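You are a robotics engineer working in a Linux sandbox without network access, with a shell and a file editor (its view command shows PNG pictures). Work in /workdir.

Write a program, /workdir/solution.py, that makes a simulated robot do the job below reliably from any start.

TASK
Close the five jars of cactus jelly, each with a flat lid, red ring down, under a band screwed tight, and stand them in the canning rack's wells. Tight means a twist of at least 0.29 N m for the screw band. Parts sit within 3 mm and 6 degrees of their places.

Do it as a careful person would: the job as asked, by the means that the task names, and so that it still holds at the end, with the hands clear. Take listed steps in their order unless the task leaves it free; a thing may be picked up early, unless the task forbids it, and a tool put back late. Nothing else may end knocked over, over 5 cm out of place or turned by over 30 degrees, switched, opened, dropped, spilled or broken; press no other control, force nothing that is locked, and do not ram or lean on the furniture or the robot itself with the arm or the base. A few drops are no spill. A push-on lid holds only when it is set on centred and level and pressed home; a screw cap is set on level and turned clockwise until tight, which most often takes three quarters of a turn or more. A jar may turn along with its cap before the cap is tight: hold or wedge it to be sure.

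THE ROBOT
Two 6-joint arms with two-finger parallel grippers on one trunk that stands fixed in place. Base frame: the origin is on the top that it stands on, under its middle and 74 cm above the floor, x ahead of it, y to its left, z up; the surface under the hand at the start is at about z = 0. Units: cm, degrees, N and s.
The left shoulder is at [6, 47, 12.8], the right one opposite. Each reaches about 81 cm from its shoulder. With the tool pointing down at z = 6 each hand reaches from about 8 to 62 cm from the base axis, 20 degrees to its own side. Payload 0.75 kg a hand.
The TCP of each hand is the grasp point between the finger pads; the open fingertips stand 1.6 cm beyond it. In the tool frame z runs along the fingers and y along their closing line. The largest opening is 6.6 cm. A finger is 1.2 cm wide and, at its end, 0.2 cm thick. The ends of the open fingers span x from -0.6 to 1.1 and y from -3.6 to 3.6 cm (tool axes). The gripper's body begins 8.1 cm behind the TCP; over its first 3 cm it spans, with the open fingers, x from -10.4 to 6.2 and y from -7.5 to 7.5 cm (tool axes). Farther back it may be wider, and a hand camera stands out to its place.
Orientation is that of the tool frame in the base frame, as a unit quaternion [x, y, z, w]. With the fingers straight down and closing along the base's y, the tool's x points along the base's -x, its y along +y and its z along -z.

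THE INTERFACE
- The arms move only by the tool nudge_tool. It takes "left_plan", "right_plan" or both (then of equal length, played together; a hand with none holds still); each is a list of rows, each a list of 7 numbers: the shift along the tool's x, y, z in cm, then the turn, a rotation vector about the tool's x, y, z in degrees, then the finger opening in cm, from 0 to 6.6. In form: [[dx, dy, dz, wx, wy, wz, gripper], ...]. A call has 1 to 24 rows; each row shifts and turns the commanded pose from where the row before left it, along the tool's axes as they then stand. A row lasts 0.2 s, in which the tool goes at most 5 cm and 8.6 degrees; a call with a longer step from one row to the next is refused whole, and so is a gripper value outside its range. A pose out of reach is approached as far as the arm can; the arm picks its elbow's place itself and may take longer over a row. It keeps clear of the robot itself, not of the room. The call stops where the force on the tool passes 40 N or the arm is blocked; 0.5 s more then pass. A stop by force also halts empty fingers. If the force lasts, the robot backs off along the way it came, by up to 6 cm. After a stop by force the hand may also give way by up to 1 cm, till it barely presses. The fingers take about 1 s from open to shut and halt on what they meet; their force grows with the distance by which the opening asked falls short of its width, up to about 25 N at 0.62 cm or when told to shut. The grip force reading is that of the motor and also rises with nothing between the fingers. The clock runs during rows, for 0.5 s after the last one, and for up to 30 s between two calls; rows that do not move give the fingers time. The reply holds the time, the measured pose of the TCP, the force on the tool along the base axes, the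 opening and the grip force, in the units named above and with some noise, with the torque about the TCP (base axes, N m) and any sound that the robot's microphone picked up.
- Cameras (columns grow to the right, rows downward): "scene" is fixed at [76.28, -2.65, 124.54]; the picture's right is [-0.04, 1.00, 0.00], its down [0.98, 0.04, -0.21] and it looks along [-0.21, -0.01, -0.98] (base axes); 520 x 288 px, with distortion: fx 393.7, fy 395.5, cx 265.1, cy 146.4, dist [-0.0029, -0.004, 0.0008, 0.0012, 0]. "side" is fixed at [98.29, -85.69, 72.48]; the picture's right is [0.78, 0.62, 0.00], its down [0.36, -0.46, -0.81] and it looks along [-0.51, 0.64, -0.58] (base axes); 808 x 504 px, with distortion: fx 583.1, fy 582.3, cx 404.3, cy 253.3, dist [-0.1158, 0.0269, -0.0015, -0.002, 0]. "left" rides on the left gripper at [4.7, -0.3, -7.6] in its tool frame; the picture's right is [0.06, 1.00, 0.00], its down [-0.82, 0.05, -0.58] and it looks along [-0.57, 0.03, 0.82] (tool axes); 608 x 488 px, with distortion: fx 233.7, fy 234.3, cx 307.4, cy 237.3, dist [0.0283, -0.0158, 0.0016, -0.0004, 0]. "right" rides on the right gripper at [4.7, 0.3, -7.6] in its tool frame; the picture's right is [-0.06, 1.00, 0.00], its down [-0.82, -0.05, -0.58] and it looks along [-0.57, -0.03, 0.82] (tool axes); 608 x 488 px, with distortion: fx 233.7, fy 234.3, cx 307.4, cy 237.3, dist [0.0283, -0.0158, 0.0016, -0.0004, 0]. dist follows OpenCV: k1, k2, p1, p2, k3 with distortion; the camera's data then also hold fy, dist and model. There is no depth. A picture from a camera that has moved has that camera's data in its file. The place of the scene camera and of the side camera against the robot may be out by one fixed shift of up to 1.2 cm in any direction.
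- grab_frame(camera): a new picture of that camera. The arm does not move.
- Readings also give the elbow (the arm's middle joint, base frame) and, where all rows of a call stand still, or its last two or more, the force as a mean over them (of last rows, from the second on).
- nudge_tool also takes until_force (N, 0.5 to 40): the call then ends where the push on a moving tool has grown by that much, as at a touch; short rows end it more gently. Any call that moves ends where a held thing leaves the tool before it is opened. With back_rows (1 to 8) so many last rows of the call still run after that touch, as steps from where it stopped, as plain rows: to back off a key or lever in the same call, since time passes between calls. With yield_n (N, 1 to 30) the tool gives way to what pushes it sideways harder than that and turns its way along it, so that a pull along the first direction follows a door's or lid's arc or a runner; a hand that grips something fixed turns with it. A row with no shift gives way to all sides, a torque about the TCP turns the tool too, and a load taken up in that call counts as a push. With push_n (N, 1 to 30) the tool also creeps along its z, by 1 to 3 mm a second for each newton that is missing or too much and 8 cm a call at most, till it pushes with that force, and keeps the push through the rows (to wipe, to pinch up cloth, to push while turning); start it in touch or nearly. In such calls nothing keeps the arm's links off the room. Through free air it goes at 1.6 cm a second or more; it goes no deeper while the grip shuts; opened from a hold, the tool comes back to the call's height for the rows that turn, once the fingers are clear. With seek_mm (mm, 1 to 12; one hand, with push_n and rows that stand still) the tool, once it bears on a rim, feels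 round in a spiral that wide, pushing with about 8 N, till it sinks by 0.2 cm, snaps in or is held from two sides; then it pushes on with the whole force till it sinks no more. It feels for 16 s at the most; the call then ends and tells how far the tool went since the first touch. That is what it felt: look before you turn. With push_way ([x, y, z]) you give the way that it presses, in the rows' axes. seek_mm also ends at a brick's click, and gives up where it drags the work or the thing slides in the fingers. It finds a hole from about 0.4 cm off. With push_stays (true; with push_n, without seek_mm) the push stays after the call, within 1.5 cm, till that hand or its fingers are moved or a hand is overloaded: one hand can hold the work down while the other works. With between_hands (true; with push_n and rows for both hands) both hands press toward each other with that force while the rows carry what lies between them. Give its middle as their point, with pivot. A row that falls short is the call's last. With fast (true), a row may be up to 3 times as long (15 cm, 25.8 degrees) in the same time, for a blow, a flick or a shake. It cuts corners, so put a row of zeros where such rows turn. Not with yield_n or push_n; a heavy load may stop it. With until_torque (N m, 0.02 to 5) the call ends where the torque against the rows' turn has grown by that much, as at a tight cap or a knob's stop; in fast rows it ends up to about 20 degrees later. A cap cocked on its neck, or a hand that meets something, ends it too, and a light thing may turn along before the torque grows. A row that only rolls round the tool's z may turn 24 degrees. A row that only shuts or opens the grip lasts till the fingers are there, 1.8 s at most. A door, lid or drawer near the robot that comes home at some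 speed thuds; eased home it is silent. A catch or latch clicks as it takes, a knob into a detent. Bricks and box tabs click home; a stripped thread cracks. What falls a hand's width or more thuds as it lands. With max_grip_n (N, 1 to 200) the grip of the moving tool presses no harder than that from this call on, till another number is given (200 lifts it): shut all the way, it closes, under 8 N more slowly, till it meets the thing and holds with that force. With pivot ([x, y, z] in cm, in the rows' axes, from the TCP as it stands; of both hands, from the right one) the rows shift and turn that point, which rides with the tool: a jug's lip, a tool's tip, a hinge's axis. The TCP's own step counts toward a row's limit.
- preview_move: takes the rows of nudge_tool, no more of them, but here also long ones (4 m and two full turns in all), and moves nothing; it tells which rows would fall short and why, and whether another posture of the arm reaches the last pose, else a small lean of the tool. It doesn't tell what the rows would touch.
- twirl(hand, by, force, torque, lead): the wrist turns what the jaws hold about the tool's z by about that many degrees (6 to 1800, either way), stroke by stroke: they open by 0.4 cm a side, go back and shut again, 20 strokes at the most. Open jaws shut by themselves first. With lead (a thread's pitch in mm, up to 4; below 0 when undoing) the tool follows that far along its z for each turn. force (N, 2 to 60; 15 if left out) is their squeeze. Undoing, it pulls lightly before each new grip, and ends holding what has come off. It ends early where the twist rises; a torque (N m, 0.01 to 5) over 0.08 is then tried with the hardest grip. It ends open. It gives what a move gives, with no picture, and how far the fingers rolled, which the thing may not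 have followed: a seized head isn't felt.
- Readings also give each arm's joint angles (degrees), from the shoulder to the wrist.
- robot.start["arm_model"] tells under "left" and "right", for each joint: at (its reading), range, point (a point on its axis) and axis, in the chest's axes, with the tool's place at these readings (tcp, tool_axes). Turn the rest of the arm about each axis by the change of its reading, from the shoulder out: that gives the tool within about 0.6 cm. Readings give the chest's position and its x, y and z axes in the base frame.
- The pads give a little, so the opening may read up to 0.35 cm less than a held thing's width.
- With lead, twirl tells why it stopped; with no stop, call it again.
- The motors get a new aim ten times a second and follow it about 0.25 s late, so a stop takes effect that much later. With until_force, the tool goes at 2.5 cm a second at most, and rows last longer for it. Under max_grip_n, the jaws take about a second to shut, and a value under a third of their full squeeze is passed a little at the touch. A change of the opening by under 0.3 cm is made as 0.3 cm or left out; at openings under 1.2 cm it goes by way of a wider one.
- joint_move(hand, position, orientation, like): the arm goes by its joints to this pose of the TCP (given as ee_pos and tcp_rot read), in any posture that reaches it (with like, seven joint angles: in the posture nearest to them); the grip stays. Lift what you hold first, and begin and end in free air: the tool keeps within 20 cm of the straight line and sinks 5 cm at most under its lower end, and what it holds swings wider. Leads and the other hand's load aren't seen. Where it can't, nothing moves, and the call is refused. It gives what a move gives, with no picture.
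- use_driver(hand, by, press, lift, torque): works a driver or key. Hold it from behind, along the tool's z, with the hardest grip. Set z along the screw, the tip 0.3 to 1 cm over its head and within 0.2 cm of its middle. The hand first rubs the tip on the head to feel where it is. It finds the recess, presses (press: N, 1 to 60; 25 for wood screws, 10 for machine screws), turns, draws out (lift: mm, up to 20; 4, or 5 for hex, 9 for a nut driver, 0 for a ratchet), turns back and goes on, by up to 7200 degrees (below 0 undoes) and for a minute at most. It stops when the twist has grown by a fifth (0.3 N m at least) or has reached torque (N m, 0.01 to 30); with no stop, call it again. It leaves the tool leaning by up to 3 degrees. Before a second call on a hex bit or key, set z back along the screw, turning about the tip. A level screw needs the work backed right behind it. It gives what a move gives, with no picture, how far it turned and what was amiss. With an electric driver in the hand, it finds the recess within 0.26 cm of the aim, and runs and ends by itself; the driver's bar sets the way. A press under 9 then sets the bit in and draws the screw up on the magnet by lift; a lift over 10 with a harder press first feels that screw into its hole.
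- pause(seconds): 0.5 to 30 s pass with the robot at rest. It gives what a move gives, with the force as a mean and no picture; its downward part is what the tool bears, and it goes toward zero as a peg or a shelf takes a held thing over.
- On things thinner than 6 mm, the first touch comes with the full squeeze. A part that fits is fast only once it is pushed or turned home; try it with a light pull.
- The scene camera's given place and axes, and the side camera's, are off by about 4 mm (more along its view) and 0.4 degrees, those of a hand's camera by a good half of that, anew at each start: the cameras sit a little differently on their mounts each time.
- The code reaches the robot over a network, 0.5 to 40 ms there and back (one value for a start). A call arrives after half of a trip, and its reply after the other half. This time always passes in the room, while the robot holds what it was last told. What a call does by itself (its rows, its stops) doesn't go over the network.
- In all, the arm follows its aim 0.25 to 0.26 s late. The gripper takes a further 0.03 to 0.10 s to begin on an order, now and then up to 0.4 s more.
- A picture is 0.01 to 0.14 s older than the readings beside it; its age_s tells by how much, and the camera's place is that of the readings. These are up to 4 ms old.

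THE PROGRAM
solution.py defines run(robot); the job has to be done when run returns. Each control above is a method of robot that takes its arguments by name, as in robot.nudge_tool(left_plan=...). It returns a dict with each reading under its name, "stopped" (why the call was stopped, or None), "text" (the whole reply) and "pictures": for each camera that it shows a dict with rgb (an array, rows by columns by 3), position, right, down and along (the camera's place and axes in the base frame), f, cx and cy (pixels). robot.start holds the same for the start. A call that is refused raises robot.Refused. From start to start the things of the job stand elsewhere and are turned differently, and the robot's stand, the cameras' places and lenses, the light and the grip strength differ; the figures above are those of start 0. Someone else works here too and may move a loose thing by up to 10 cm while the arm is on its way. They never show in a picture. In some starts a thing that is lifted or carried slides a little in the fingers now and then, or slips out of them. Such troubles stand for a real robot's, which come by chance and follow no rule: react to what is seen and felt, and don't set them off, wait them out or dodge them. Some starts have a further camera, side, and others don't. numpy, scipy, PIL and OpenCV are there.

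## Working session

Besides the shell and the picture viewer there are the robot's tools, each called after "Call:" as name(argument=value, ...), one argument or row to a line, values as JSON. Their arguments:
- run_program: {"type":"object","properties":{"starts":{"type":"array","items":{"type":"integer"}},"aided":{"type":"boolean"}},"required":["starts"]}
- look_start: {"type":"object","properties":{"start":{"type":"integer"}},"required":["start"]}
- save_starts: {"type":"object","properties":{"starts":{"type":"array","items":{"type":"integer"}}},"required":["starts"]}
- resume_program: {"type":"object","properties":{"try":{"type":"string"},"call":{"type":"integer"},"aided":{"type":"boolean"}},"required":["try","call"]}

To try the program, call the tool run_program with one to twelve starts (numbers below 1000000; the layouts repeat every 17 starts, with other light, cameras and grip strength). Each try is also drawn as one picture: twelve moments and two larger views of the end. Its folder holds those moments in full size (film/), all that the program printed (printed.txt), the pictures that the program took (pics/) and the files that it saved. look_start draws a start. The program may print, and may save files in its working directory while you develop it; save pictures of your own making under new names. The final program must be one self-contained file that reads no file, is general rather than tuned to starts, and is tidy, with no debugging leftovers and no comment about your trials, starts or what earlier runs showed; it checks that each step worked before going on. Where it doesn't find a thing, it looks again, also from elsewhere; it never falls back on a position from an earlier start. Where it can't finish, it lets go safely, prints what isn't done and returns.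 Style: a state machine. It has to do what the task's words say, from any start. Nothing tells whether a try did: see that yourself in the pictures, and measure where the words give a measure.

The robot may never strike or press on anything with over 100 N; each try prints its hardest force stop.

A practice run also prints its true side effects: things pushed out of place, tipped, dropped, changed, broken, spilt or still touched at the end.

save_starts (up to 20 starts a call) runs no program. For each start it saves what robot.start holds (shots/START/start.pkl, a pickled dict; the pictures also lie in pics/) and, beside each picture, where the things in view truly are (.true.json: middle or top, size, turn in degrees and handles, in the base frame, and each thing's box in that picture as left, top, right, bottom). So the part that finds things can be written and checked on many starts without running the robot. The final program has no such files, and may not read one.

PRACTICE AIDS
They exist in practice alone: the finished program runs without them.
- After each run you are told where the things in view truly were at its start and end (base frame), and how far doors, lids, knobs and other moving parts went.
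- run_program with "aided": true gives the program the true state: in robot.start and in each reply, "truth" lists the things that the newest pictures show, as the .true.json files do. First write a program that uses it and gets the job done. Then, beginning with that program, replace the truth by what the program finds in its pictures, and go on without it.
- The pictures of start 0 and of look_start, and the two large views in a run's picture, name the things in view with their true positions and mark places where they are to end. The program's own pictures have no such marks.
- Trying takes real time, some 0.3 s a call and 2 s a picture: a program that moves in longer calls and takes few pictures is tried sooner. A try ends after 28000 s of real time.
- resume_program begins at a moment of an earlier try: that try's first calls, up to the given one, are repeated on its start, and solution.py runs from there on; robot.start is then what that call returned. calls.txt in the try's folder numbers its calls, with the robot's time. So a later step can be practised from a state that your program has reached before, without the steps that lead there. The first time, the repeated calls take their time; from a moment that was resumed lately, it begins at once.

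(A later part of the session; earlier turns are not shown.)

```bash
cd /workdir && cat src/b_vision.py
```

```text
# ---------------------------------------------------------------- pictures

GREY, RED, GOLD = range(3)
ALL, NEAR, FAR, WALL = 0, 1, -1, 2

# Radius and height of each kind of part.
BULK = {"lid": (3.36, 0.3), "band": (3.7, 1.65), "jar": (3.4, 9.6), "closed jar": (3.7, 10.02), "rack": (12.3, 3.85)}

# The edges of each part, from the middle of its top: radius, height, rounding (of a wall: its length),
# the side of the part that shows it, channel, sign of the outward step.
EDGES = {
    "lid": [(3.36, -0.03, 0.0, ALL, GREY, 0), (2.86, 0.0, 0.0, ALL, GREY, 0), (2.57, -0.08, 0.0, ALL, GREY, 0),
            (1.22, -0.08, 0.0, ALL, GREY, 0), (0.97, -0.06, 0.0, ALL, GREY, 0)],
    "band": [(2.81, 0.0, 0.0, ALL, GREY, 0), (2.80, -0.05, 0.0, NEAR, GOLD, 1),
             (3.29, -0.17, 0.30, FAR, GOLD, -1), (3.53, -1.42, 0.10, NEAR, GOLD, -1)],
    "jar": [(2.82, 0.0, 0.0, NEAR, RED, -1), (2.83, -0.70, 0.0, FAR, RED, -1),
            (3.20, -0.54, 0.0, NEAR, GREY, 0), (3.20, 0.0, 0.0, FAR, GREY, 0)],
    "closed jar": [(3.55, -1.65, 0.0, NEAR, GOLD, 0), (3.29, -0.30, 0.30, NEAR, GOLD, 0), (3.55, -0.4, 1.0, WALL, GOLD, -1)],
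    "well": [(3.75, 0.0, 0.18, ALL, GREY, 0), (3.75, 0.0, -0.18, ALL, GREY, 0)],
}
# The edges that a jar shows from the side, counted from its foot.
FLANK = [(3.41, 6.0, 5.0, WALL, GREY, 0), (3.1, 6.0, 5.0, WALL, GREY, 0), (3.1, 6.0, 5.0, WALL, RED, -1),
         (3.1, 0.75, 0.0, NEAR, GREY, 0), (3.1, 0.75, 0.0, NEAR, RED, -1), (2.7, 0.7, 0.7, NEAR, GREY, 0)]

# A finger in the tool frame, y counted outward from its pad.
TIP_Z, TIP_FRONT, TIP_BACK, TIP_THICK = 1.56, -0.09, 0.88, 0.21
FRONT_EDGE, BACK_EDGE = np.array([-1.09, 0.30, -3.0]), np.array([0.30, 0.64, -1.5])
CORNER, PAD = np.array([TIP_FRONT, 0.0, TIP_Z]), np.array([0.4, 0.0, TIP_Z])


class Shot:
    """A picture and the pose of its camera."""

    def __init__(self, picture):
        self.image = np.asarray(picture["rgb"], np.float32)
        self.origin = np.array(picture["position"], float)
        u, _, v = np.linalg.svd(np.array([picture["right"], picture["down"], picture["along"]], float))
        self.axes = u @ v
        self.focal = np.array([picture["f"], picture.get("fy", picture["f"])], float)
        self.middle = np.array([picture["cx"], picture["cy"]], float)
        self.dist = np.array(picture.get("dist", [0.0] * 5), float)
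        self.clear = np.zeros(self.image.shape[:2], np.uint8)
        self.clear[3:-3, 3:-3] = 1
        self.slope_cache = {}

    def move(self, shift, rotation):
        self.origin = rotation @ self.origin + shift
        self.axes = self.axes @ rotation.T

    def project(self, points):
        q = (np.asarray(points, float) - self.origin) @ self.axes.T
        depth = np.maximum(q[..., 2], 0.05)
        x, y = q[..., 0] / depth, q[..., 1] / depth
        r = np.minimum(x * x + y * y, 3.0)
        k1, k2, p1, p2, k3 = self.dist
        gain = 1 + r * (k1 + r * (k2 + r * k3))
        bent = [x * gain + 2 * p1 * x * y + p2 * (r + 2 * x * x), y * gain + p1 * (r + 2 * y * y) + 2 * p2 * x * y]
        return np.stack(bent, -1) * self.focal + self.middle

    def ray(self, pixels):
        lens = np.array([[self.focal[0], 0, self.middle[0]], [0, self.focal[1], self.middle[1]], [0, 0, 1]])
        q = cv2.undistortPoints(np.asarray(pixels, float).reshape(-1, 1, 2), lens, self.dist).reshape(-1, 2)
        return unit(np.c_[q, np.ones(len(q))] @ self.axes)

    def depth(self, point):
        return float((point - self.origin) @ self.axes[2])

    @staticmethod
    def pick(layer, pixels, mode=cv2.INTER_LINEAR):
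        grid = np.asarray(pixels, np.float32)
        grid = grid if grid.ndim == 3 else grid.reshape(-1, 1, 2)
        return cv2.remap(layer, grid, None, mode).reshape(np.shape(pixels)[:-1] + layer.shape[2:])

    def shows(self, pixels):
        return self.pick(self.clear, pixels, cv2.INTER_NEAREST) > 0

    def colours(self, points):
        pixels = self.project(points)
        return self.pick(self.image, pixels)[self.shows(pixels)]

    def slopes(self, channel, blur):
        """The channel's gradient, along columns and along rows."""
        if (channel, blur) not in self.slope_cache:
            image = cv2.GaussianBlur(self.image, (0, 0), blur)
            r, g, b = np.moveaxis(image, 2, 0)
            if channel == GREY:
                layer = np.dstack([90 * np.log((r + g + b) / 3 + 50), 260 * (r - b) / (r + b + 60)])
            elif channel == RED:
                layer = 150 * (r - g) / (r + g + 30)
            else:
                layer = 200 * ((r + g) / 2 - b) / ((r + g) / 2 + b + 40)
            gain = max(1.0, blur) / 8
            self.slope_cache[channel, blur] = [cv2.Sobel(layer, -1, i, 1 - i) * gain for i in (1, 0)]
        return self.slope_cache[channel, blur]

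    def edge_strength(self, pixels, outward, channel, sign, blur):
        """How sharply the channel steps across an edge at these pixels (points by samples)."""
        gx, gy = (self.pick(layer, pixels) for layer in self.slopes(channel, blur))
        nx, ny = outward[:, None, 0].astype(np.float32), outward[:, None, 1].astype(np.float32)
        if channel == GREY:
            nx, ny = nx[..., None], ny[..., None]
        across, along = gx * nx + gy * ny, gx * ny - gy * nx
        if channel == GREY:
            return np.linalg.norm(across, axis=-1) - 0.7 * np.linalg.norm(along, axis=-1)
        return (sign * across if sign else np.abs(across)) - 0.7 * np.abs(along)

    def hide(self, points, margin=0):
        """Marks the outline of these points as not to be read."""
        hull = cv2.convexHull(np.clip(self.project(points), -4000, 4000).astype(np.int32))
        cv2.fillConvexPoly(self.clear, hull, 0)
        if margin:
            cv2.polylines(self.clear, [hull], True, 0, 2 * margin)

    def hide_fingers(self, position, axes, opening):
        front, back = np.array([TIP_FRONT, 0, TIP_Z]), np.array([TIP_BACK, 0, TIP_Z])
        outer = back + [0, TIP_THICK, 0]
        blade = [front, back, outer, front + 2.4 * FRONT_EDGE, outer + 3.2 * BACK_EDGE, [-2.0, 3.0, -5.6]]
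        root = list(itertools.product((-2.0, 2.35), (0.75, 4.4), (-3.3, -6.5)))
        for part, side in itertools.product((blade, root), (1, -1)):
            self.hide(position + ((np.array(part) + [0, opening / 2, 0]) * [1, side, 1]) @ axes.T, 4)
        palm = np.array(list(itertools.product((-8.0, -1.5), (-6.0, 6.0), (-6.3, -7.5))))
        self.hide(position + palm @ axes.T)


def best_along(strength, steps):
    """For each row of samples, where its peak lies, and how high it is."""
    rows = np.arange(len(strength))
    i = np.clip(strength.argmax(1), 1, len(steps) - 2)
    before, peak, after = strength[rows, i - 1], strength[rows, i], strength[rows, i + 1]
    bend = np.minimum(before - 2 * peak + after, -1e-6)
    where = steps[i] + np.clip(0.5 * (before - after) / bend, -1, 1) * (steps[1] - steps[0])
    return where, np.where((peak >= before) & (peak >= after), peak, 0.0)


def finger_edges(opening):
    """Points on the fingers' outline as the hand camera sees it, and the way it runs there."""
    front, back = np.array([TIP_FRONT, opening / 2, TIP_Z]), np.array([TIP_BACK, opening / 2, TIP_Z])
    long, short = np.linspace(0.12, 1, 10)[:, None], np.linspace(0.2, 0.8, 6)[:, None]
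    points = np.vstack([back + [0, TIP_THICK, 0] + long * BACK_EDGE, back + short * (front - back),
                        front + long * FRONT_EDGE])
    ways = np.vstack([0 * long + BACK_EDGE, 0 * short + back - front, 0 * long - FRONT_EDGE])
    return np.vstack([points, points * [1, -1, 1]]), np.vstack([ways, ways * [-1, 1, -1]])


def camera_error(shot, opening, guess):
    """How far a hand camera truly sits from its given place, told by the fingers. The shot is in tool axes."""
    points, ways = finger_edges(opening)
    light = cv2.GaussianBlur(np.log(shot.image.mean(2) + 30), (0, 0), 0.7)
    shift = np.array(guess, float)
    for span in (14, 9, 5, 3, 2):
        pixels = shot.project(points - shift)
        along = unit(shot.project(points - shift + 0.01 * ways) - pixels)
        outward = np.c_[along[:, 1], -along[:, 0]]
        steps = np.arange(-span, span + 0.1, 0.5)
        line = pixels[:, None] + steps[:, None] * outward[:, None]
        rise = shot.pick(light, line + 0.5 * outward[:, None]) - shot.pick(light, line - 0.5 * outward[:, None])
        where, height = best_along(np.sign(rise.sum()) * rise, steps)
        found, good = pixels + where[:, None] * outward, height > 0.05

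        def misfit(x):
            return np.r_[np.sum((shot.project(points - x) - found) * outward, 1)[good], x]

        shift = least_squares(misfit, shift, loss="cauchy", f_scale=span / 4).x
    return shift, float(np.sum(np.abs(misfit(shift)[:-3]) < 0.8) / len(points))


class Part:
    """A round part: the middle of its top, its axis, and how well it fitted the picture that it was seen in."""

    def __init__(self, kind, centre, normal=UP, quality=0.0, shown=0.0):
        self.kind, self.centre, self.normal = kind, np.array(centre, float), np.array(normal, float)
        self.quality, self.shown = quality, shown

    @property
    def lean(self):
        return angle_between(self.normal, UP)

    @property
    def foot(self):
        return self.centre - BULK[self.kind][1] * self.normal

    def moved(self, shift, rotation):
        return Part(self.kind, rotation @ self.centre + shift, rotation @ self.normal, self.quality, self.shown)

    def outline(self):
        radius, height = BULK[self.kind]
        levels = np.linspace(self.centre, self.foot, int(height / 3) + 2)
        return (levels[:, None] + radius * spokes(self.normal, 16)).reshape(-1, 3)

    def distance(self, points):
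        radius, height = BULK[self.kind]
        along = (points - self.centre) @ self.normal
        out = np.linalg.norm(points - self.centre - along[:, None] * self.normal, axis=1) - radius
        return beyond(np.c_[out, np.abs(along + height / 2) - height / 2])


def beyond(excess):
    """The distance from a solid, given how far points lie beyond each pair of its faces."""
    return np.linalg.norm(np.maximum(excess, 0), axis=1) + np.minimum(excess.max(1), 0)


def edges_of(kind, from_side=False):
    flank = FLANK if kind == "closed jar" or kind == "jar" and from_side else []
    return EDGES[kind] + [(radius, height - BULK[kind][1], *rest) for radius, height, *rest in flank]


def edge_points(shot, edge, centre, normal, count):
    radius, height, rounding, side = edge[:4]
    if side == WALL:
        toward = cross(cross(normal, shot.origin - centre), normal)
        angle = np.degrees(np.arccos(min(radius / size(toward), 1)))
        out = np.repeat([turn(normal, sign * angle) @ unit(toward) for sign in (1, -1)], int(count * rounding / 20) + 3, 0)
        heights = np.tile(np.linspace(height, height - rounding, len(out) // 2), 2)[:, None]
        along = np.sign(cross(out, toward) @ normal)[:, None] * normal
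        return centre + heights * normal + radius * out, along, np.full(len(out), angle > 30)
    out = spokes(normal, count)
    along = cross(normal, out)
    points = centre + height * normal + radius * out
    sight = unit(shot.origin - points)
    if rounding:
        points = points + rounding * unit(cross(along, sight)) * np.sign(sight @ normal)[:, None]
    facing = np.sum(out * sight, 1)
    return points, along, np.ones(count, bool) if side == ALL else side * facing > 0


def edge_pixels(shot, edge, centre, normal, count):
    points, along, facing = edge_points(shot, edge, centre, normal, count)
    pixels = shot.project(points)
    way = unit(shot.project(points + 0.01 * along) - pixels)
    outward = np.c_[way[:, 1], -way[:, 0]]
    return points, pixels, outward * np.sign(np.sum(outward * (pixels - pixels.mean(0)))), facing


def agreement(shot, edges, drawn, place, blur):
    """How well drawn edges agree with the picture in each of many trials; place gives their pixels in these."""
    total, count, whole = 0.0, 0.0, 0
    for edge, (points, pixels, outward, facing) in zip(edges, drawn):
        if facing.any():
            at = place(points[facing, None], pixels[facing, None]).astype(np.float32)
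            strength, shown = np.maximum(shot.edge_strength(at, outward[facing], *edge[4:], blur), 0), shot.shows(at)
            total, count, whole = total + np.sum(shown * strength / (strength + 4), 0), count + shown.sum(0), whole + facing.sum()
    return np.atleast_1d(total / (count + 0.25 * whole + 1e-6))


def slide_search(shot, edges, centre, normal, reach, deep):
    """Slides the part's edges over the picture, by up to reach cm across and deep cm in depth."""
    depth = shot.depth(centre)
    span = max(2.0, reach * shot.focal[0] / depth)
    step = max(1.0, span / 14)
    blur = 0.8 if step < 1.3 else 1.4 if step < 2.4 else 2.2
    grid = np.arange(-span, span + 0.01, step)
    shifts = np.array([s for s in itertools.product(grid, grid) if np.hypot(*s) <= span + 0.01])
    growth = max(edge[0] for edge in edges) * shot.focal[0] / depth * deep / depth
    pivot, best = shot.project(centre), (-1.0, None, None)
    drawn = [edge_pixels(shot, edge, centre, normal, int(14 * edge[0]) + 4) for edge in edges]
    for scale in 1 + np.linspace(-1, 1, 2 * int(np.ceil(growth / step)) + 1) * deep / depth:
        score = agreement(shot, edges, drawn, lambda _, pixels: pivot + (pixels - pivot) * scale + shifts, blur)
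        if score.max() > best[0]:
            best = (score.max(), shifts[score.argmax()], scale)
    ray = shot.ray(pivot + best[1])[0]
    return shot.origin + ray * depth / best[2] / (ray @ shot.axes[2])


def locate_held(shot, held, slide, swivel):
    """Fits a part that is held, given in tool axes. Between the fingers it can only slide (cm) and swivel (degrees)."""
    (p, r), edges = shot.tool, edges_of(held.kind, True)
    if held.kind != "band":
        held = held.moved(-EY * (held.centre + held.normal * ((PAD - held.centre) @ held.normal))[1], np.eye(3))
    sideways = unit(cross(EY, held.normal))
    for axis, span, far in ((EY, swivel, slide), (sideways, swivel / 3, 0.45), (EY, swivel / 2, slide / 2), (sideways, 4, 0.15)):
        slides, trials = box((-far, far), (0, 0), (-far, far), 0.15), []
        for angle in 2.0 * np.arange(-(span // 2), span // 2 + 1):
            part = held.moved(PAD - turn(axis, angle) @ PAD, turn(axis, angle))
            drawn = [edge_pixels(shot, edge, p + r @ part.centre, r @ part.normal, int(10 * edge[0]) + 4) for edge in edges]
            score = agreement(shot, edges, drawn, lambda points, _: shot.project(points + slides @ r.T), 2.2)
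            score = score - 0.02 * np.linalg.norm(slides, axis=1) - 0.001 * abs(angle)
            trials.append((score.max(), part.moved(slides[score.argmax()], np.eye(3))))
        held = max(trials, key=lambda trial: trial[0])[1]
    return locate(shot, held.kind, p + r @ held.centre, r @ held.normal, 0.0, 0.1, 2.0, True).moved(-r.T @ p, r.T)


def find_edges(shot, edges, centre, normal, span):
    """Points of the part's edges in view: place, outward way in the picture, the real edge's offset, its strength."""
    steps, found, whole = np.arange(-span - 0.5, span + 0.6, 0.5), [], 0
    for edge in edges:
        points, pixels, outward, facing = edge_pixels(shot, edge, centre, normal, int(26 * edge[0]) + 4)
        strength = shot.edge_strength(pixels[:, None] + steps[:, None] * outward[:, None], outward, *edge[4:], 0.8)
        found.append(np.column_stack([points, outward, *best_along(strength, steps)])[facing & shot.shows(pixels)])
        whole += facing.sum()
    shot.edge_ids = np.concatenate([[i] * len(f) for i, f in enumerate(found)])  # DEV
    found = np.vstack(found)
    return found[:, :3], found[:, 3:5], found[:, 5], found[:, 6], len(found) / max(whole, 1)


def locate(shot, kind, centre, normal=UP, reach=1.0, deep=0.5, lean=3.0, from_side=False):
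    """Fits a part near a guess; reach, deep (cm) and lean (degrees) tell how far off the guess may be."""
    edges, centre, normal = edges_of(kind, from_side), np.array(centre, float), unit(np.array(normal, float))
    if shot.depth(centre) < 4:
        return Part(kind, centre, normal)
    guess, sight, tips, slack = centre, unit(centre - shot.origin), spokes(normal, 4)[:2], max(deep, 0.05)
    while reach > 0.12:
        centre = slide_search(shot, edges, centre, normal, reach, deep)
        reach, deep = reach / 4, deep / 2
    prior = np.vstack([np.r_[0.4 * sight / slack, 0, 0], np.eye(5)[3:] * 1.5 / lean, np.eye(5)[:3] * 0.3])
    for span in (2.5, 2.5, 2.0, 1.5, 1.5):
        points, outward, offset, strength, shown = find_edges(shot, edges, centre, normal, span)
        if np.sum(strength > 1.2) < 15:
            return Part(kind, centre, normal, 0.0, shown)
        pixels = shot.project(points)
        moves = np.sum((shot.project(points + 0.01 * np.eye(3)[:, None]) - pixels) * outward, 2).T / 0.01
        arms = (points - centre) * RADIAN
        rows = np.c_[moves, (arms @ normal)[:, None] * (moves @ tips.T) - (arms @ tips.T) * (moves @ normal)[:, None]]
        drift = np.r_[prior[:3] @ np.r_[guess - centre, -(tips @ normal) / RADIAN], 0, 0, 0]
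        sure, x = np.where(strength > 1.2, np.abs(strength) / (np.abs(strength) + 3), 0), np.zeros(5)
        for scale in np.array([4, 2, 1, 1, 1]) * span / 4:
            weighted = rows.T * sure / (1 + ((rows @ x - offset) / scale) ** 2)
            x = np.linalg.solve(weighted @ rows + prior.T @ prior, weighted @ offset + prior.T @ drift)
        centre, normal = centre + x[:3], unit(normal + RADIAN * x[3:] @ tips)
    return Part(kind, centre, normal, np.mean((sure > 0) & (np.abs(rows @ x - offset) < 0.7)), shown)


def draw(shot, kind, seen, canvas, zoom=1, corner=(0, 0), colour=(0, 255, 0)):  # DEV
    for edge in edges_of(kind, True):  # DEV
        _, pixels, _, facing = edge_pixels(shot, edge, seen.centre, seen.normal, 40)  # DEV
        for p in ((pixels - corner + 0.5) * zoom - 0.5)[facing & shot.shows(pixels)]:  # DEV
            cv2.circle(canvas, (int(p[0] * 16), int(p[1] * 16)), 12, colour, -1, 8, 4)  # DEV


def ground_plan(shot, height, reach, scale=5):
    """The picture laid out on a level plane round the camera's foot: the plane's points and their pixels."""
    steps = np.arange(-reach, reach, 1 / scale)
    x, y = np.meshgrid(steps + shot.origin[0], steps + shot.origin[1], indexing="ij")
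    points = np.dstack([x, y, np.full_like(x, height)])
    pixels = shot.project(points)
    pixels[unit(points - shot.origin) @ shot.axes[2] < 0.52] = -10
    return points, pixels


def round_things(shot, height, reach, most=14):
    """Where rings about as wide as a jar's mouth show, if they lie at this height."""
    points, pixels = ground_plan(shot, height, reach)
    shown = cv2.erode(shot.shows(pixels).astype(np.float32), np.ones((3, 3)))
    r, g, b = np.moveaxis(cv2.GaussianBlur(shot.pick(shot.image, pixels), (0, 0), 0.7), 2, 0)
    tensor = 0
    for layer in (90 * np.log((r + g + b) / 3 + 50), 260 * (r - b) / (r + b + 60), 150 * (r - g) / (r + g + 30)):
        tensor = tensor + (cv2.Sobel(layer, -1, 1, 0) + 1j * cv2.Sobel(layer, -1, 0, 1)) ** 2 / 64
    tensor = shown * tensor / (np.abs(tensor) + 9)
    steps = np.arange(-22, 23) / 5
    offset = steps + 1j * steps[:, None]
    ring = np.exp(-((np.abs(offset) - 3.1) / 0.6) ** 2).astype(np.float32)
    radial = (ring * np.exp(2j * np.angle(offset))).astype(np.complex64)
    score = sum(cv2.filter2D(np.ascontiguousarray(part(tensor), np.float32), -1, part(radial).copy()) for part in (np.real, np.imag))
    score = score / (0.7 * cv2.filter2D(shown, -1, ring) + 0.3 * ring.sum())
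    peaks = (score == cv2.dilate(score, np.ones((21, 21)))) & (score > 0.2)
    order = np.argsort(-score[peaks])[:most]
    return points[peaks][order], score[peaks][order]


def colour_shares(shot, centre, normal, radii):
    """The shares of red, gold and grey on circles round a point."""
    colours = shot.colours(centre + np.multiply.outer(radii, spokes(normal, 36)).reshape(-1, 3))
    if len(colours) < 10:
        return 0.0, 0.0, 0.0
    r, g, b = colours.T + 4
    red = (g < 0.55 * r) & (b > 0.75 * g)
    gold = (b < 0.56 * g) & (g > 0.6 * r)
    grey = np.minimum(b, g) > 0.72 * r
    return red.mean(), gold.mean(), grey.mean()
```

```bash
cd /workdir && cat src/c_arm.py
```

```text
# ---------------------------------------------------------------- the arms

OPEN, LID_OPENING = 6.6, 6.28
JOINTS = [0, 1, 3, 4, 5, 6]
BACKLASH = np.array([0.25, 0.2, 0.56, 0.1, 0.16, 0.33])
SOFTNESS = np.array([0.23, 0.23, 0.25, 0.0, 0.0, 0.0])  # degrees per N m
# How far off the readings may be: joint zeros (degrees), the arm's foot, the tool's place (cm) and its turn.
ERROR_SPREAD = np.array([0.01, 1.0, 1.0, 3.0, 3.0, 3.0, 0.01, 0.01, 0.5, 0.3, 0.3, 0.3, 0.4, 0.4, 0.4])


# The hand's bulk in the tool frame: rail, mount, camera and wrist, and one finger counted from its pad.
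PALM = np.vstack([box((-2.5, 2.5), (-7.5, 7.5), (-8.1, -11.1)), box((-10.4, -6.0), (-2.2, 2.2), (-8.0, -12.0)),
                  box((3.2, 6.2), (-1.8, 1.8), (-7.6, -11.0)), box((-2.5, 2.5), (-2.5, 2.5), (-11.1, -22.5))])
FINGER = np.vstack([box((-2.0, 2.35), (0.75, 4.3), (-3.3, -6.5)), box((-1.1, 1.5), (0.3, 1.5), (-1.0, -1.4)),
                    box((TIP_FRONT, TIP_BACK), (0.0, TIP_THICK), (TIP_Z - 0.1, TIP_Z))])
# The links' undersides, from their joints: toward the next joint, along the joint's axis, and up.
UPPER_ARM = np.vstack([box((12.0, 30.0), (-2.2, 2.2), (-1.4, -1.4), 1.2), box((28.3, 28.3), (-4.7, 4.7), (-7.6, -1.4), 1.2)]) @ turn(EY, 11.3)
FOREARM = np.vstack([box((0.0, 6.0), (-5.1, 5.1), (-1.7, -1.7), 1.5), box((7.5, 30.0), (-2.4, 2.4), (-2.2, -2.2), 1.6)])
BERTH = 2.0  # the room that the arms like to keep round them


class Link:
    """The robot and its newest readings."""

    def __init__(self, robot):
        self.robot, self.reading = robot, robot.start
        self.count = 0  # DEV
        self.truth = robot.start.get("truth")  # DEV

    def call(self, name, **arguments):
        self.count += 1  # DEV
        try:
            reply = getattr(self.robot, name)(**arguments)
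        except self.robot.Refused as refusal:
            raise Trouble(f"the robot refused a call ({refusal})") from refusal
        if "left_ee_pos" in reply:
            self.reading = reply
        self.truth = reply.get("truth") or self.truth  # DEV
        return reply


class Linkage:
    """An arm's kinematics, and the errors of its readings as far as its camera has shown them."""

    def __init__(self, start, hand):
        model, chest, origin = start["arm_model"][hand], np.array(start["chest axes"]).T, start["chest position"]
        self.zero, self.limits = np.array(model["at"])[JOINTS], np.array(model["range"])[JOINTS]
        self.points = np.array(model["point"])[JOINTS] @ chest.T + origin
        self.axes = unit(np.array(model["axis"])[JOINTS] @ chest.T)
        u, _, v = np.linalg.svd(chest @ np.array(model["tool_axes"]).T)
        self.tool = chest @ model["tcp"] + origin, u @ v
        self.error = np.zeros(len(ERROR_SPREAD))
        self.sightings = []

    def chain(self, q):
        """The tool's pose as it is read at these angles, and each joint's place and axis."""
        rotation, shift, points, axes = np.eye(3), np.zeros(3), [], []
        for point, axis, angle in zip(self.points, self.axes, q - self.zero):
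            points.append(rotation @ point + shift)
            axes.append(rotation @ axis)
            joint = turn(axis, angle)
            rotation, shift = rotation @ joint, shift + rotation @ (point - joint @ point)
        return rotation @ self.tool[0] + shift, rotation @ self.tool[1], np.array(points), np.array(axes)

    def true_chain(self, q):
        p, r, points, axes = self.chain(q + self.error[:6])
        foot, shift, twist = self.error[6:].reshape(3, 3)
        return p + foot + r @ shift, r @ to_matrix(twist), points + foot, axes

    @staticmethod
    def jacobian(point, points, axes):
        return np.vstack([cross(axes, point - points).T * RADIAN, axes.T])

    def angles(self, reading, hand):
        """The joint angles, refined by the finer readings of the tool and the elbow."""
        rough = np.array(reading[hand + "_joint angles"])[JOINTS]
        p, r, points, axes = self.chain(rough)
        elbow = self.jacobian(points[2], points, axes)[:3] * [1, 1, 0, 0, 0, 0]
        seen = Rotation.from_quat(reading[hand + "_tcp_rot"]).as_matrix()
        misfit = np.r_[reading[hand + "_ee_pos"] - p, to_vector(seen @ r.T), reading[hand + "_elbow"] - points[2]]
        weight = 1 / np.repeat([0.01, 0.04, 0.015, 0.04, 0.04], 3)
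        rows = np.vstack([self.jacobian(p, points, axes), elbow, np.eye(6)]) * weight[:, None]
        return rough + np.linalg.lstsq(rows, np.r_[misfit, np.zeros(6)] * weight, rcond=None)[0]

    def solve(self, p, r, q, point=np.zeros(3)):
        """Angles near q for a true pose, and the miss. With a straight wrist it may turn round the tool's point."""
        q, goal = np.array(q, float), p + r @ point
        weight = np.array([50, 50, 50, 5, 5, 0.5])
        for _ in range(40):
            at, axes_now, points, axes = self.true_chain(q)
            at = at + axes_now @ point
            misfit = np.r_[goal - at, to_vector(r @ axes_now.T)]
            calm = np.eye(6)[3] * max(np.cos(q[4] * RADIAN), 0) ** 16 / 6
            rows = np.vstack([self.jacobian(at, points, axes) * weight[:, None], calm, 0.02 * np.eye(6)])
            step = np.linalg.lstsq(rows, np.r_[misfit * weight, -calm @ q, np.zeros(6)], rcond=None)[0]
            q = np.clip(q + step / max(1, np.abs(step).max() / 15), *(self.limits + [3, -3]).T)
            if np.abs(step).max() < 0.005:
                break
        return q, size(misfit * [1, 1, 1, 0.1, 0.1, 0.02])

    def calibrate(self):
        """Finds the errors under which all sightings of each part agree, with level tops at their usual heights."""
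        heights = dict(sighting[1:3] for sighting in self.sightings)
        keys, count, places = list(heights), len(self.error), {}
        for slack in (10.0, 4.0, 2.0, 2.0, 2.0):
            chains = {q: self.true_chain(np.array(q)) for q in {sighting[0] for sighting in self.sightings}}
            basis, rows, misfits = np.eye(count + 3 * len(keys)), [], []
            for q, key, _, eye, centre, normal in self.sightings:
                p, r, points, axes = chains[q]
                at, up, sight, column = p + r @ centre, r @ normal, r @ (centre - eye), count + 3 * keys.index(key)
                row, weight = np.zeros((5, len(basis))), np.eye(5) / 0.05
                row[:3, :count] = np.c_[self.jacobian(at, points, axes)[:3], np.eye(3), r, cross(r.T, at - p).T * RADIAN]
                row[3:, :count] = np.c_[cross(axes, up).T, np.zeros((3, 6)), cross(r.T, up).T][:2] * RADIAN
                row[:3, column:column + 3] = -np.eye(3)
                far = max(size(sight), 15)
                weight[:3, :3] = np.vstack([spokes(unit(sight), 4)[:2] / (0.0025 * far), unit(sight) / (0.0007 * far ** 2)])
                rows.append(weight @ row)
                misfits.append(weight @ np.r_[places.setdefault(key, at) - at, -up[:2]])
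            rows = np.vstack([*rows, basis[count + 2::3] / 0.1])
            misfits = np.concatenate([*misfits, [(heights[key] - places[key][2]) / 0.1 for key in keys]])
            weighted, prior = rows.T / (1 + (misfits / slack) ** 2), basis[:count] / ERROR_SPREAD[:, None]
            step = np.linalg.solve(weighted @ rows + prior.T @ prior, weighted @ misfits - prior.T @ (self.error / ERROR_SPREAD))
            self.error = self.error + step[:count]
            places = {key: places[key] + shift for key, shift in zip(keys, step[count:].reshape(-1, 3))}
        self.fitness = np.median(np.abs(misfits[:5 * len(self.sightings)].reshape(-1, 5)), 0)  # DEV
        return places


class Arm:
    """Moves one hand by true poses, making up for the joints' friction, and takes its pictures."""

    def __init__(self, link, hand, room):
        start = link.robot.start
        self.link, self.hand, self.room, self.model = link, hand, room, Linkage(start, hand)
        self.shoulder, self.opening, self.load, self.held = self.model.points[1], OPEN, 0.0, None
        self.known, self.camera_errors, self.astray = (None, None), [], False
        self.restart()
        p, r = self.model.chain(self.q)[:2]
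        mounted = Shot(start["pictures"][hand])
        mounted.move(-r.T @ p, r.T)
        self.mount = mounted.origin, mounted.axes

    def read(self, name):
        return np.array(self.link.reading[f"{self.hand}_{name}"])

    @property
    def q(self):
        if self.known[0] is not self.link.reading:
            self.known = self.link.reading, self.model.angles(self.link.reading, self.hand)
        return self.known[1]

    @property
    def pose(self):
        return self.model.true_chain(self.q)[:2]

    @property
    def corner(self):
        return self.pose[0] + self.pose[1] @ CORNER

    @property
    def width(self):
        return float(self.read("gripper_width"))

    @property
    def carried(self):
        return self.held.moved(*self.pose)

    @property
    def gripping(self):
        return self.width > max(self.opening + 0.08, 0.3)

    def touches(self, part):
        """Whether both fingertips bear on a part that is given in the tool frame."""
        tip = box((TIP_FRONT, TIP_BACK), (self.width / 2,) * 2, (0.5, TIP_Z), 0.5)
        return all(-1.3 < part.distance(tip * [1, side, 1]).min() < 0.35 for side in (1, -1))

    def hold(self, part, load=0.0):
        p, r = self.pose
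        self.held, self.load = part.moved(-r.T @ p, r.T), load

    def restart(self):
        """After a stop the robot's command is where the tool stands."""
        self.command, self.bias, self.aim = self.model.chain(self.q)[:2], np.zeros(6), self.pose

    def facing(self, p):
        return bearing(np.asarray(p) - self.shoulder)

    def play(self, rows, **options):
        for first in range(0, len(rows), 24):
            plan = [[float(v) for v in row] for row in rows[first:first + 24]]
            reply = self.link.call("nudge_tool", **{self.hand + "_plan": plan}, **options)
            self.astray = self.astray or any("out of reach" in name for name in reply)
            if any("out of reach" in name for name in reply): print("  !", self.link.count, [v for k, v in reply.items() if "reach" in k])  # DEV
            if reply["stopped"]: print("  ! stop", self.link.count, [l for l in reply["text"].split("\n") if l.startswith(self.hand + "_") and l[len(self.hand) + 1] in "ecg" or ":" not in l[:22]], len(plan))  # DEV
            if reply["stopped"]:
                self.restart()
                raise Trouble(reply["stopped"].split(";")[0])

    def send(self, commands):
        """Commands one set of joint angles after the other."""
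        rows = []
        for command in commands:
            (p0, r0), (p, r) = self.command, self.model.chain(command)[:2]
            spin = to_vector(r0.T @ r)
            n = int(max(1, np.ceil(size(p - p0) / 4.9), np.ceil(size(spin) / 8.5)))
            rows += [[*((r0 @ to_matrix(spin * i / n)).T @ (p - p0) / n), *(spin / n), self.opening] for i in range(n)]
            self.command = p, r
        self.play(rows)

    def lead(self, q, way, push=0.0):
        """How far the joints' command has to be ahead for them to move this way and push down with this force."""
        p, r, points, axes = self.model.chain(q)
        levers = [self.model.jacobian(at, points, axes)[2] / RADIAN / 100 for at in (p, points[2], points[4], p - 10 * r[:, 2])]
        torque = levers[0] * (self.load - push)
        burden = np.eye(6)[1] * (sum(levers[1:]) + 0.12 * torque)
        sag = 1.25 * burden + 0.9 * np.eye(6)[1] + SOFTNESS * torque * [1, 0.35, 1, 1, 1, 1]
        return self.bias + sag + way * (BACKLASH + 0.5 * np.abs(burden))

    def track(self, path, learn=True):
        """Follows joint angles; each joint is led by its backlash, in the way that it is moving."""
        path = np.vstack([self.q, path])
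        ways = np.clip(np.diff(path, axis=0) * (len(path) - 1) / 0.06, -1, 1)
        commands = [q + self.lead(q, way) for q, way in zip(path, np.vstack([ways[0], ways]))]
        self.send(commands[int(len(ways) == 1):])
        if learn:
            miss = path[-1] - self.q
            self.bias = np.clip(self.bias + (abs(ways[-1]) > 0.9) * np.where(abs(miss) > 0.25, 0.8, 0.5) * miss, -2.5, 2.5)

    def put(self, point, at, r=None, step=2.0, spin_step=6.0, exact=None, learn=True):
        """Takes a point of the tool straight to a place, and to within exact cm if that is given."""
        q, (p0, r0), r = self.q, self.pose, self.aim[1] if r is None else r
        spin, first, path = to_vector(r0.T @ r), p0 + r0 @ point, []
        n = int(max(1, np.ceil(size(at - first) / step), np.ceil(size(spin) / spin_step)))
        for share in np.arange(1, n + 1) / n:
            axes = r0 @ to_matrix(spin * share)
            q, miss = self.model.solve(first + share * (at - first) - axes @ point, axes, q, point)
            if miss > (0.4 if share == 1 else 2.0):
                raise Trouble(f"the {self.hand} hand does not reach {at.round()}")
            path.append(q)
        self.track(path, learn)
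        self.aim = at - r @ point, r
        if exact:
            self.settle(point, exact)

    def shift(self, by, **options):
        self.put(PAD, self.aim[0] + self.aim[1] @ PAD + by, **options)

    def bear_down(self, stages, slide=np.inf):
        """Pushes the fingers' corners toward one place after another, each with its force, till they have slid this far."""
        bias, top = self.bias, self.corner[2]
        try:
            for at, force in stages:
                self.load = -force
                self.put(CORNER, at, step=0.15)
                log("   bear", force, "corner", self.corner - at, "F", self.read("contact_force"), "w", self.width)  # DEV
                if top - self.corner[2] > slide or self.read("contact_force")[2] > 19:
                    break
        finally:
            self.load = 0.0
        self.bias, self.aim = bias, (self.corner - self.aim[1] @ CORNER, self.aim[1])

    def settle(self, point, exact):
        """Trims the pose with as few joints as will do, since each joint that moves lands a little off."""
        weight, before = 1 / np.repeat([0.03, 0.4], 3), np.inf
        for _ in range(5):
            p, r, points, axes = self.model.true_chain(self.q)
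            goal_p, goal_r = self.model.true_chain(self.model.solve(*self.aim, self.q, point)[0])[:2]
            misfit = np.r_[goal_p + goal_r @ point - p - r @ point, to_vector(goal_r @ r.T)]
            if size(misfit[:3]) < exact and size(misfit[3:]) < 1 or size(misfit[:3]) > max(0.3, 0.85 * before):
                return
            before, choices = size(misfit[:3]), []
            for base, shoulder, elbow, roll in itertools.product((0, 1), repeat=4):
                rows = self.model.jacobian(p + r @ point, points, axes) * weight[:, None] * [base, shoulder, elbow, 1, 1, roll]
                step = np.linalg.solve(rows.T @ rows + 0.3 * np.eye(6), rows.T @ (misfit * weight))
                cost = size(rows @ step - misfit * weight) ** 2 + size(0.08 * rows) ** 2 + 0.3 * step @ step
                choices.append((cost, step))
            self.track([self.q + min(choices, key=lambda choice: choice[0])[1]])

    def posture(self, point, at, r, near=None):
        """Joint angles, elbow up and not stretched, that put a point of the tool at a place; None if there are none."""
        if near is None:
            base = self.model.zero[0] + self.model.axes[0, 2] * (self.facing(at) - self.facing(self.model.tool[0]))
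            near = [base, 10, 80, 0, 90 - angle_between(r[:, 2], -UP), 0]
        q, miss = self.model.solve(at - r @ point, r, near, point)
        return q if miss < 0.25 and q[2] > 27 else None

    def bulk(self, q):
        """Points that fill the arm's links, the hand and what it holds."""
        p, r, points, axes = self.model.true_chain(q)
        finger = FINGER + [0, self.opening / 2, 0]
        tool = np.vstack([PALM, finger, finger * [1, -1, 1], *([self.held.outline()] if self.held else [])])
        links = [points[first] + shape @ np.array([way, axes[1], cross(way, axes[1])]) for first, shape, way in
                 ((1, UPPER_ARM, unit(points[2] - points[1])), (2, FOREARM, unit(points[4] - points[2])))]
        return np.vstack([p + tool @ r.T, *links])

    def room_at(self, q, spare=()):
        return -np.inf if q is None else self.room.distance(self.bulk(q), spare)

    def raised(self, q, level):
        """The posture lifted, and drawn in as far as it must be, till the hand is above a level."""
        (p, r), rise = self.model.true_chain(q)[:2], level - self.bulk(q)[:-len(UPPER_ARM) - len(FOREARM), 2].min()
        for pull in (0.0, 0.3, 0.6, 1.0) if rise > 0 else ():
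            lifted = self.posture(np.zeros(3), p + rise * (UP - pull * heading(self.facing(p))), r, q)
            if lifted is not None:
                return lifted
        return q

    def stages(self, q0, q1, step):
        """Into how many steps of this length the move between two postures falls."""
        (p0, r0), (p1, r1) = self.model.true_chain(q0)[:2], self.model.true_chain(q1)[:2]
        spin = max(size(to_vector(r0.T @ r1)), np.abs(q1 - q0).max())
        return int(np.ceil(max(size(p1 - p0) / step, spin / (1.8 * step))))

    def route(self, start, goal, spare):
        """The lowest way between two postures that has room, as the postures at its corners."""
        routes = []
        for level in (0.0, 5.0, 9.0, 13.5, 17.0, 22.0, 29.0):
            corners = [start, self.raised(start, level), self.raised(goal, level), goal]
            path = np.vstack([np.linspace(a, b, self.stages(a, b, 2.5) + 1) for a, b in zip(corners, corners[1:])])
            gaps = np.array([self.room_at(q, spare) for q in path])
            steps = 0.4 * np.arange(len(path)) - 0.6
            wanted = np.minimum(BERTH, np.minimum(gaps[0] + steps, gaps[-1] + steps[::-1]))
            routes.append((np.min(gaps - wanted), corners))
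            if routes[-1][0] >= 0:
                break
        spare_room, corners = max(routes, key=lambda route: route[0])
        if spare_room < 0: print("  ! tight route", self.hand, round(spare_room, 2))  # DEV
        if spare_room < -BERTH:
            raise Trouble(f"there is no free way for the {self.hand} arm")
        return corners

    def travel(self, point, at, r, spare=(), exact=None):
        """Takes a point of the tool to a place, round what is in the way, starting and stopping gently."""
        goal = self.posture(point, at, r)
        if goal is None:
            raise Trouble(f"the {self.hand} hand does not reach {at.round()}")
        if self.astray:
            self.astray = False
            self.link.call("joint_move", hand=self.hand, position=self.read("ee_pos").tolist(),
                           orientation=self.read("tcp_rot").tolist(), like=self.read("joint angles").tolist())
            self.restart()
        corners = self.route(self.q, goal, spare)
        for a, b in zip(corners, corners[1:]):
            count = self.stages(a, b, 2.0 if self.load else 3.5)
            stops = np.linspace(a, b, int(np.ceil(count / 19)) + 1)
            for first, last in zip(stops, stops[1:]):
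                speeds = np.r_[0.3, 0.7, np.ones(int(np.ceil(count / (len(stops) - 1))) - 1), 0.6, 0.25]
                self.track(first + np.outer(np.cumsum(speeds) / speeds.sum(), last - first))
        self.aim = at - r @ point, r
        if exact:
            self.settle(point, exact)

    def view(self, place, distance, pitch, roll=0.0, yaw=0.0, study_fingers=False):
        """A picture of a place from this distance; the hand leans out farther where it must."""
        point = np.array([4.7 - 0.14 * distance, 0.0, 0.99 * distance - 7.6])
        for more in range(0, 50, 7):
            r = attitude(self.facing(place) + yaw, pitch + more, roll)
            if self.room_at(self.posture(point, place, r)) > 0.5 * BERTH:
                self.travel(point, place, r)
                shot = self.look(study_fingers)
                if self.held:
                    shot.hide(self.carried.outline(), 4)
                return shot
        raise Trouble(f"the {self.hand} camera gets no view of {place.round()}")

    def park(self):
        """Draws the hand back above the arm's own side of the top."""
        at = at_height(self.shoulder, 24.0) + 30.0 * EX
        if size(self.pose[0] - at) > 5:
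            self.travel(PAD, at, attitude(0.0, 15.0))

    def fingers(self, *openings, force=200.0):
        self.opening = openings[-1]
        self.play([[0, 0, 0, 0, 0, 0, opening] for opening in openings], max_grip_n=force)
        return self.width

    def open(self):
        """The gripper leaves out small changes, so from a light grip it opens by way of a narrower aim."""
        for detour, force in (([], 200.0), ([OPEN - 0.5], 4.0), ([OPEN - 0.5], 200.0))[self.opening == LID_OPENING:]:
            if self.opening < OPEN or self.width < OPEN - 0.06 or self.read("finger_force") > 2.5:
                self.fingers(*detour, OPEN, force=force)

    def let_go(self, opening=OPEN):
        self.held, self.load = None, 0.0
        if opening < OPEN:
            self.fingers(opening)
        else:
            self.open()

    def withdraw(self):
        """Takes the hand away from whatever it was at: straight up with what it holds, else back along the fingers."""
        self.aim = p, r = self.pose
        if not self.held:
            self.let_go(OPEN if self.opening > 3 else 2.6)
        if p[2] < 15 or self.room_at(self.q) < 1:
            self.shift(4 * UP if self.held else -4 * r[:, 2], step=0.8, learn=False)

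    def release(self):
        """The last resort: what is held is lowered till it touches, and let go."""
        with suppress(Trouble):
            if self.held:
                down = 2.0 * self.pose[1][2]
                self.play([[*-down, 0, 0, 0, self.opening]] * int(self.pose[0][2] / 2), until_force=15.0)
        with suppress(Trouble):
            self.let_go(OPEN if self.opening > 3 else 2.6)
            self.play([[0, 0, -2.0, 0, 0, 0, self.opening]] * 3)

    def look(self, study_fingers=False):
        """A picture of the hand camera, placed in the true frame."""
        shot = Shot(self.link.call("grab_frame", camera=self.hand)["pictures"][self.hand])
        r = shot.axes.T @ self.mount[1]
        p, (at, axes_now, points, axes) = shot.origin - r @ self.mount[0], self.model.chain(self.q)
        rows, drift = self.model.jacobian(at, points, axes), np.r_[p - at, to_vector(r @ axes_now.T)]
        shot.q = self.q + np.linalg.solve(rows.T @ rows + 0.01 * np.eye(6), rows.T @ drift)
        shot.origin, shot.axes = self.mount
        if study_fingers:
            self.camera_errors.append(camera_error(shot, self.width, np.zeros(3)))
        best = sorted(self.camera_errors, key=lambda error: -error[1])[:5]
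        shot.origin = shot.origin + (np.median([error[0] for error in best], 0) if best else 0)
        shot.hide_fingers(np.zeros(3), np.eye(3), self.width)
        shot.tool = np.zeros(3), np.eye(3)
        self.place(shot)
        keep(self, shot)  # DEV
        return shot

    def place(self, shot):
        """Puts a shot where the newest calibration has it."""
        (p0, r0), (p, r) = shot.tool, self.model.true_chain(shot.q)[:2]
        shot.move(p - r @ r0.T @ p0, r @ r0.T)
        shot.tool = p, r

    def note(self, shot, key, height, seen):
        p, r = shot.tool
        self.model.sightings.append((tuple(shot.q), key, height, (shot.origin - p) @ r, (seen.centre - p) @ r, seen.normal @ r))
```

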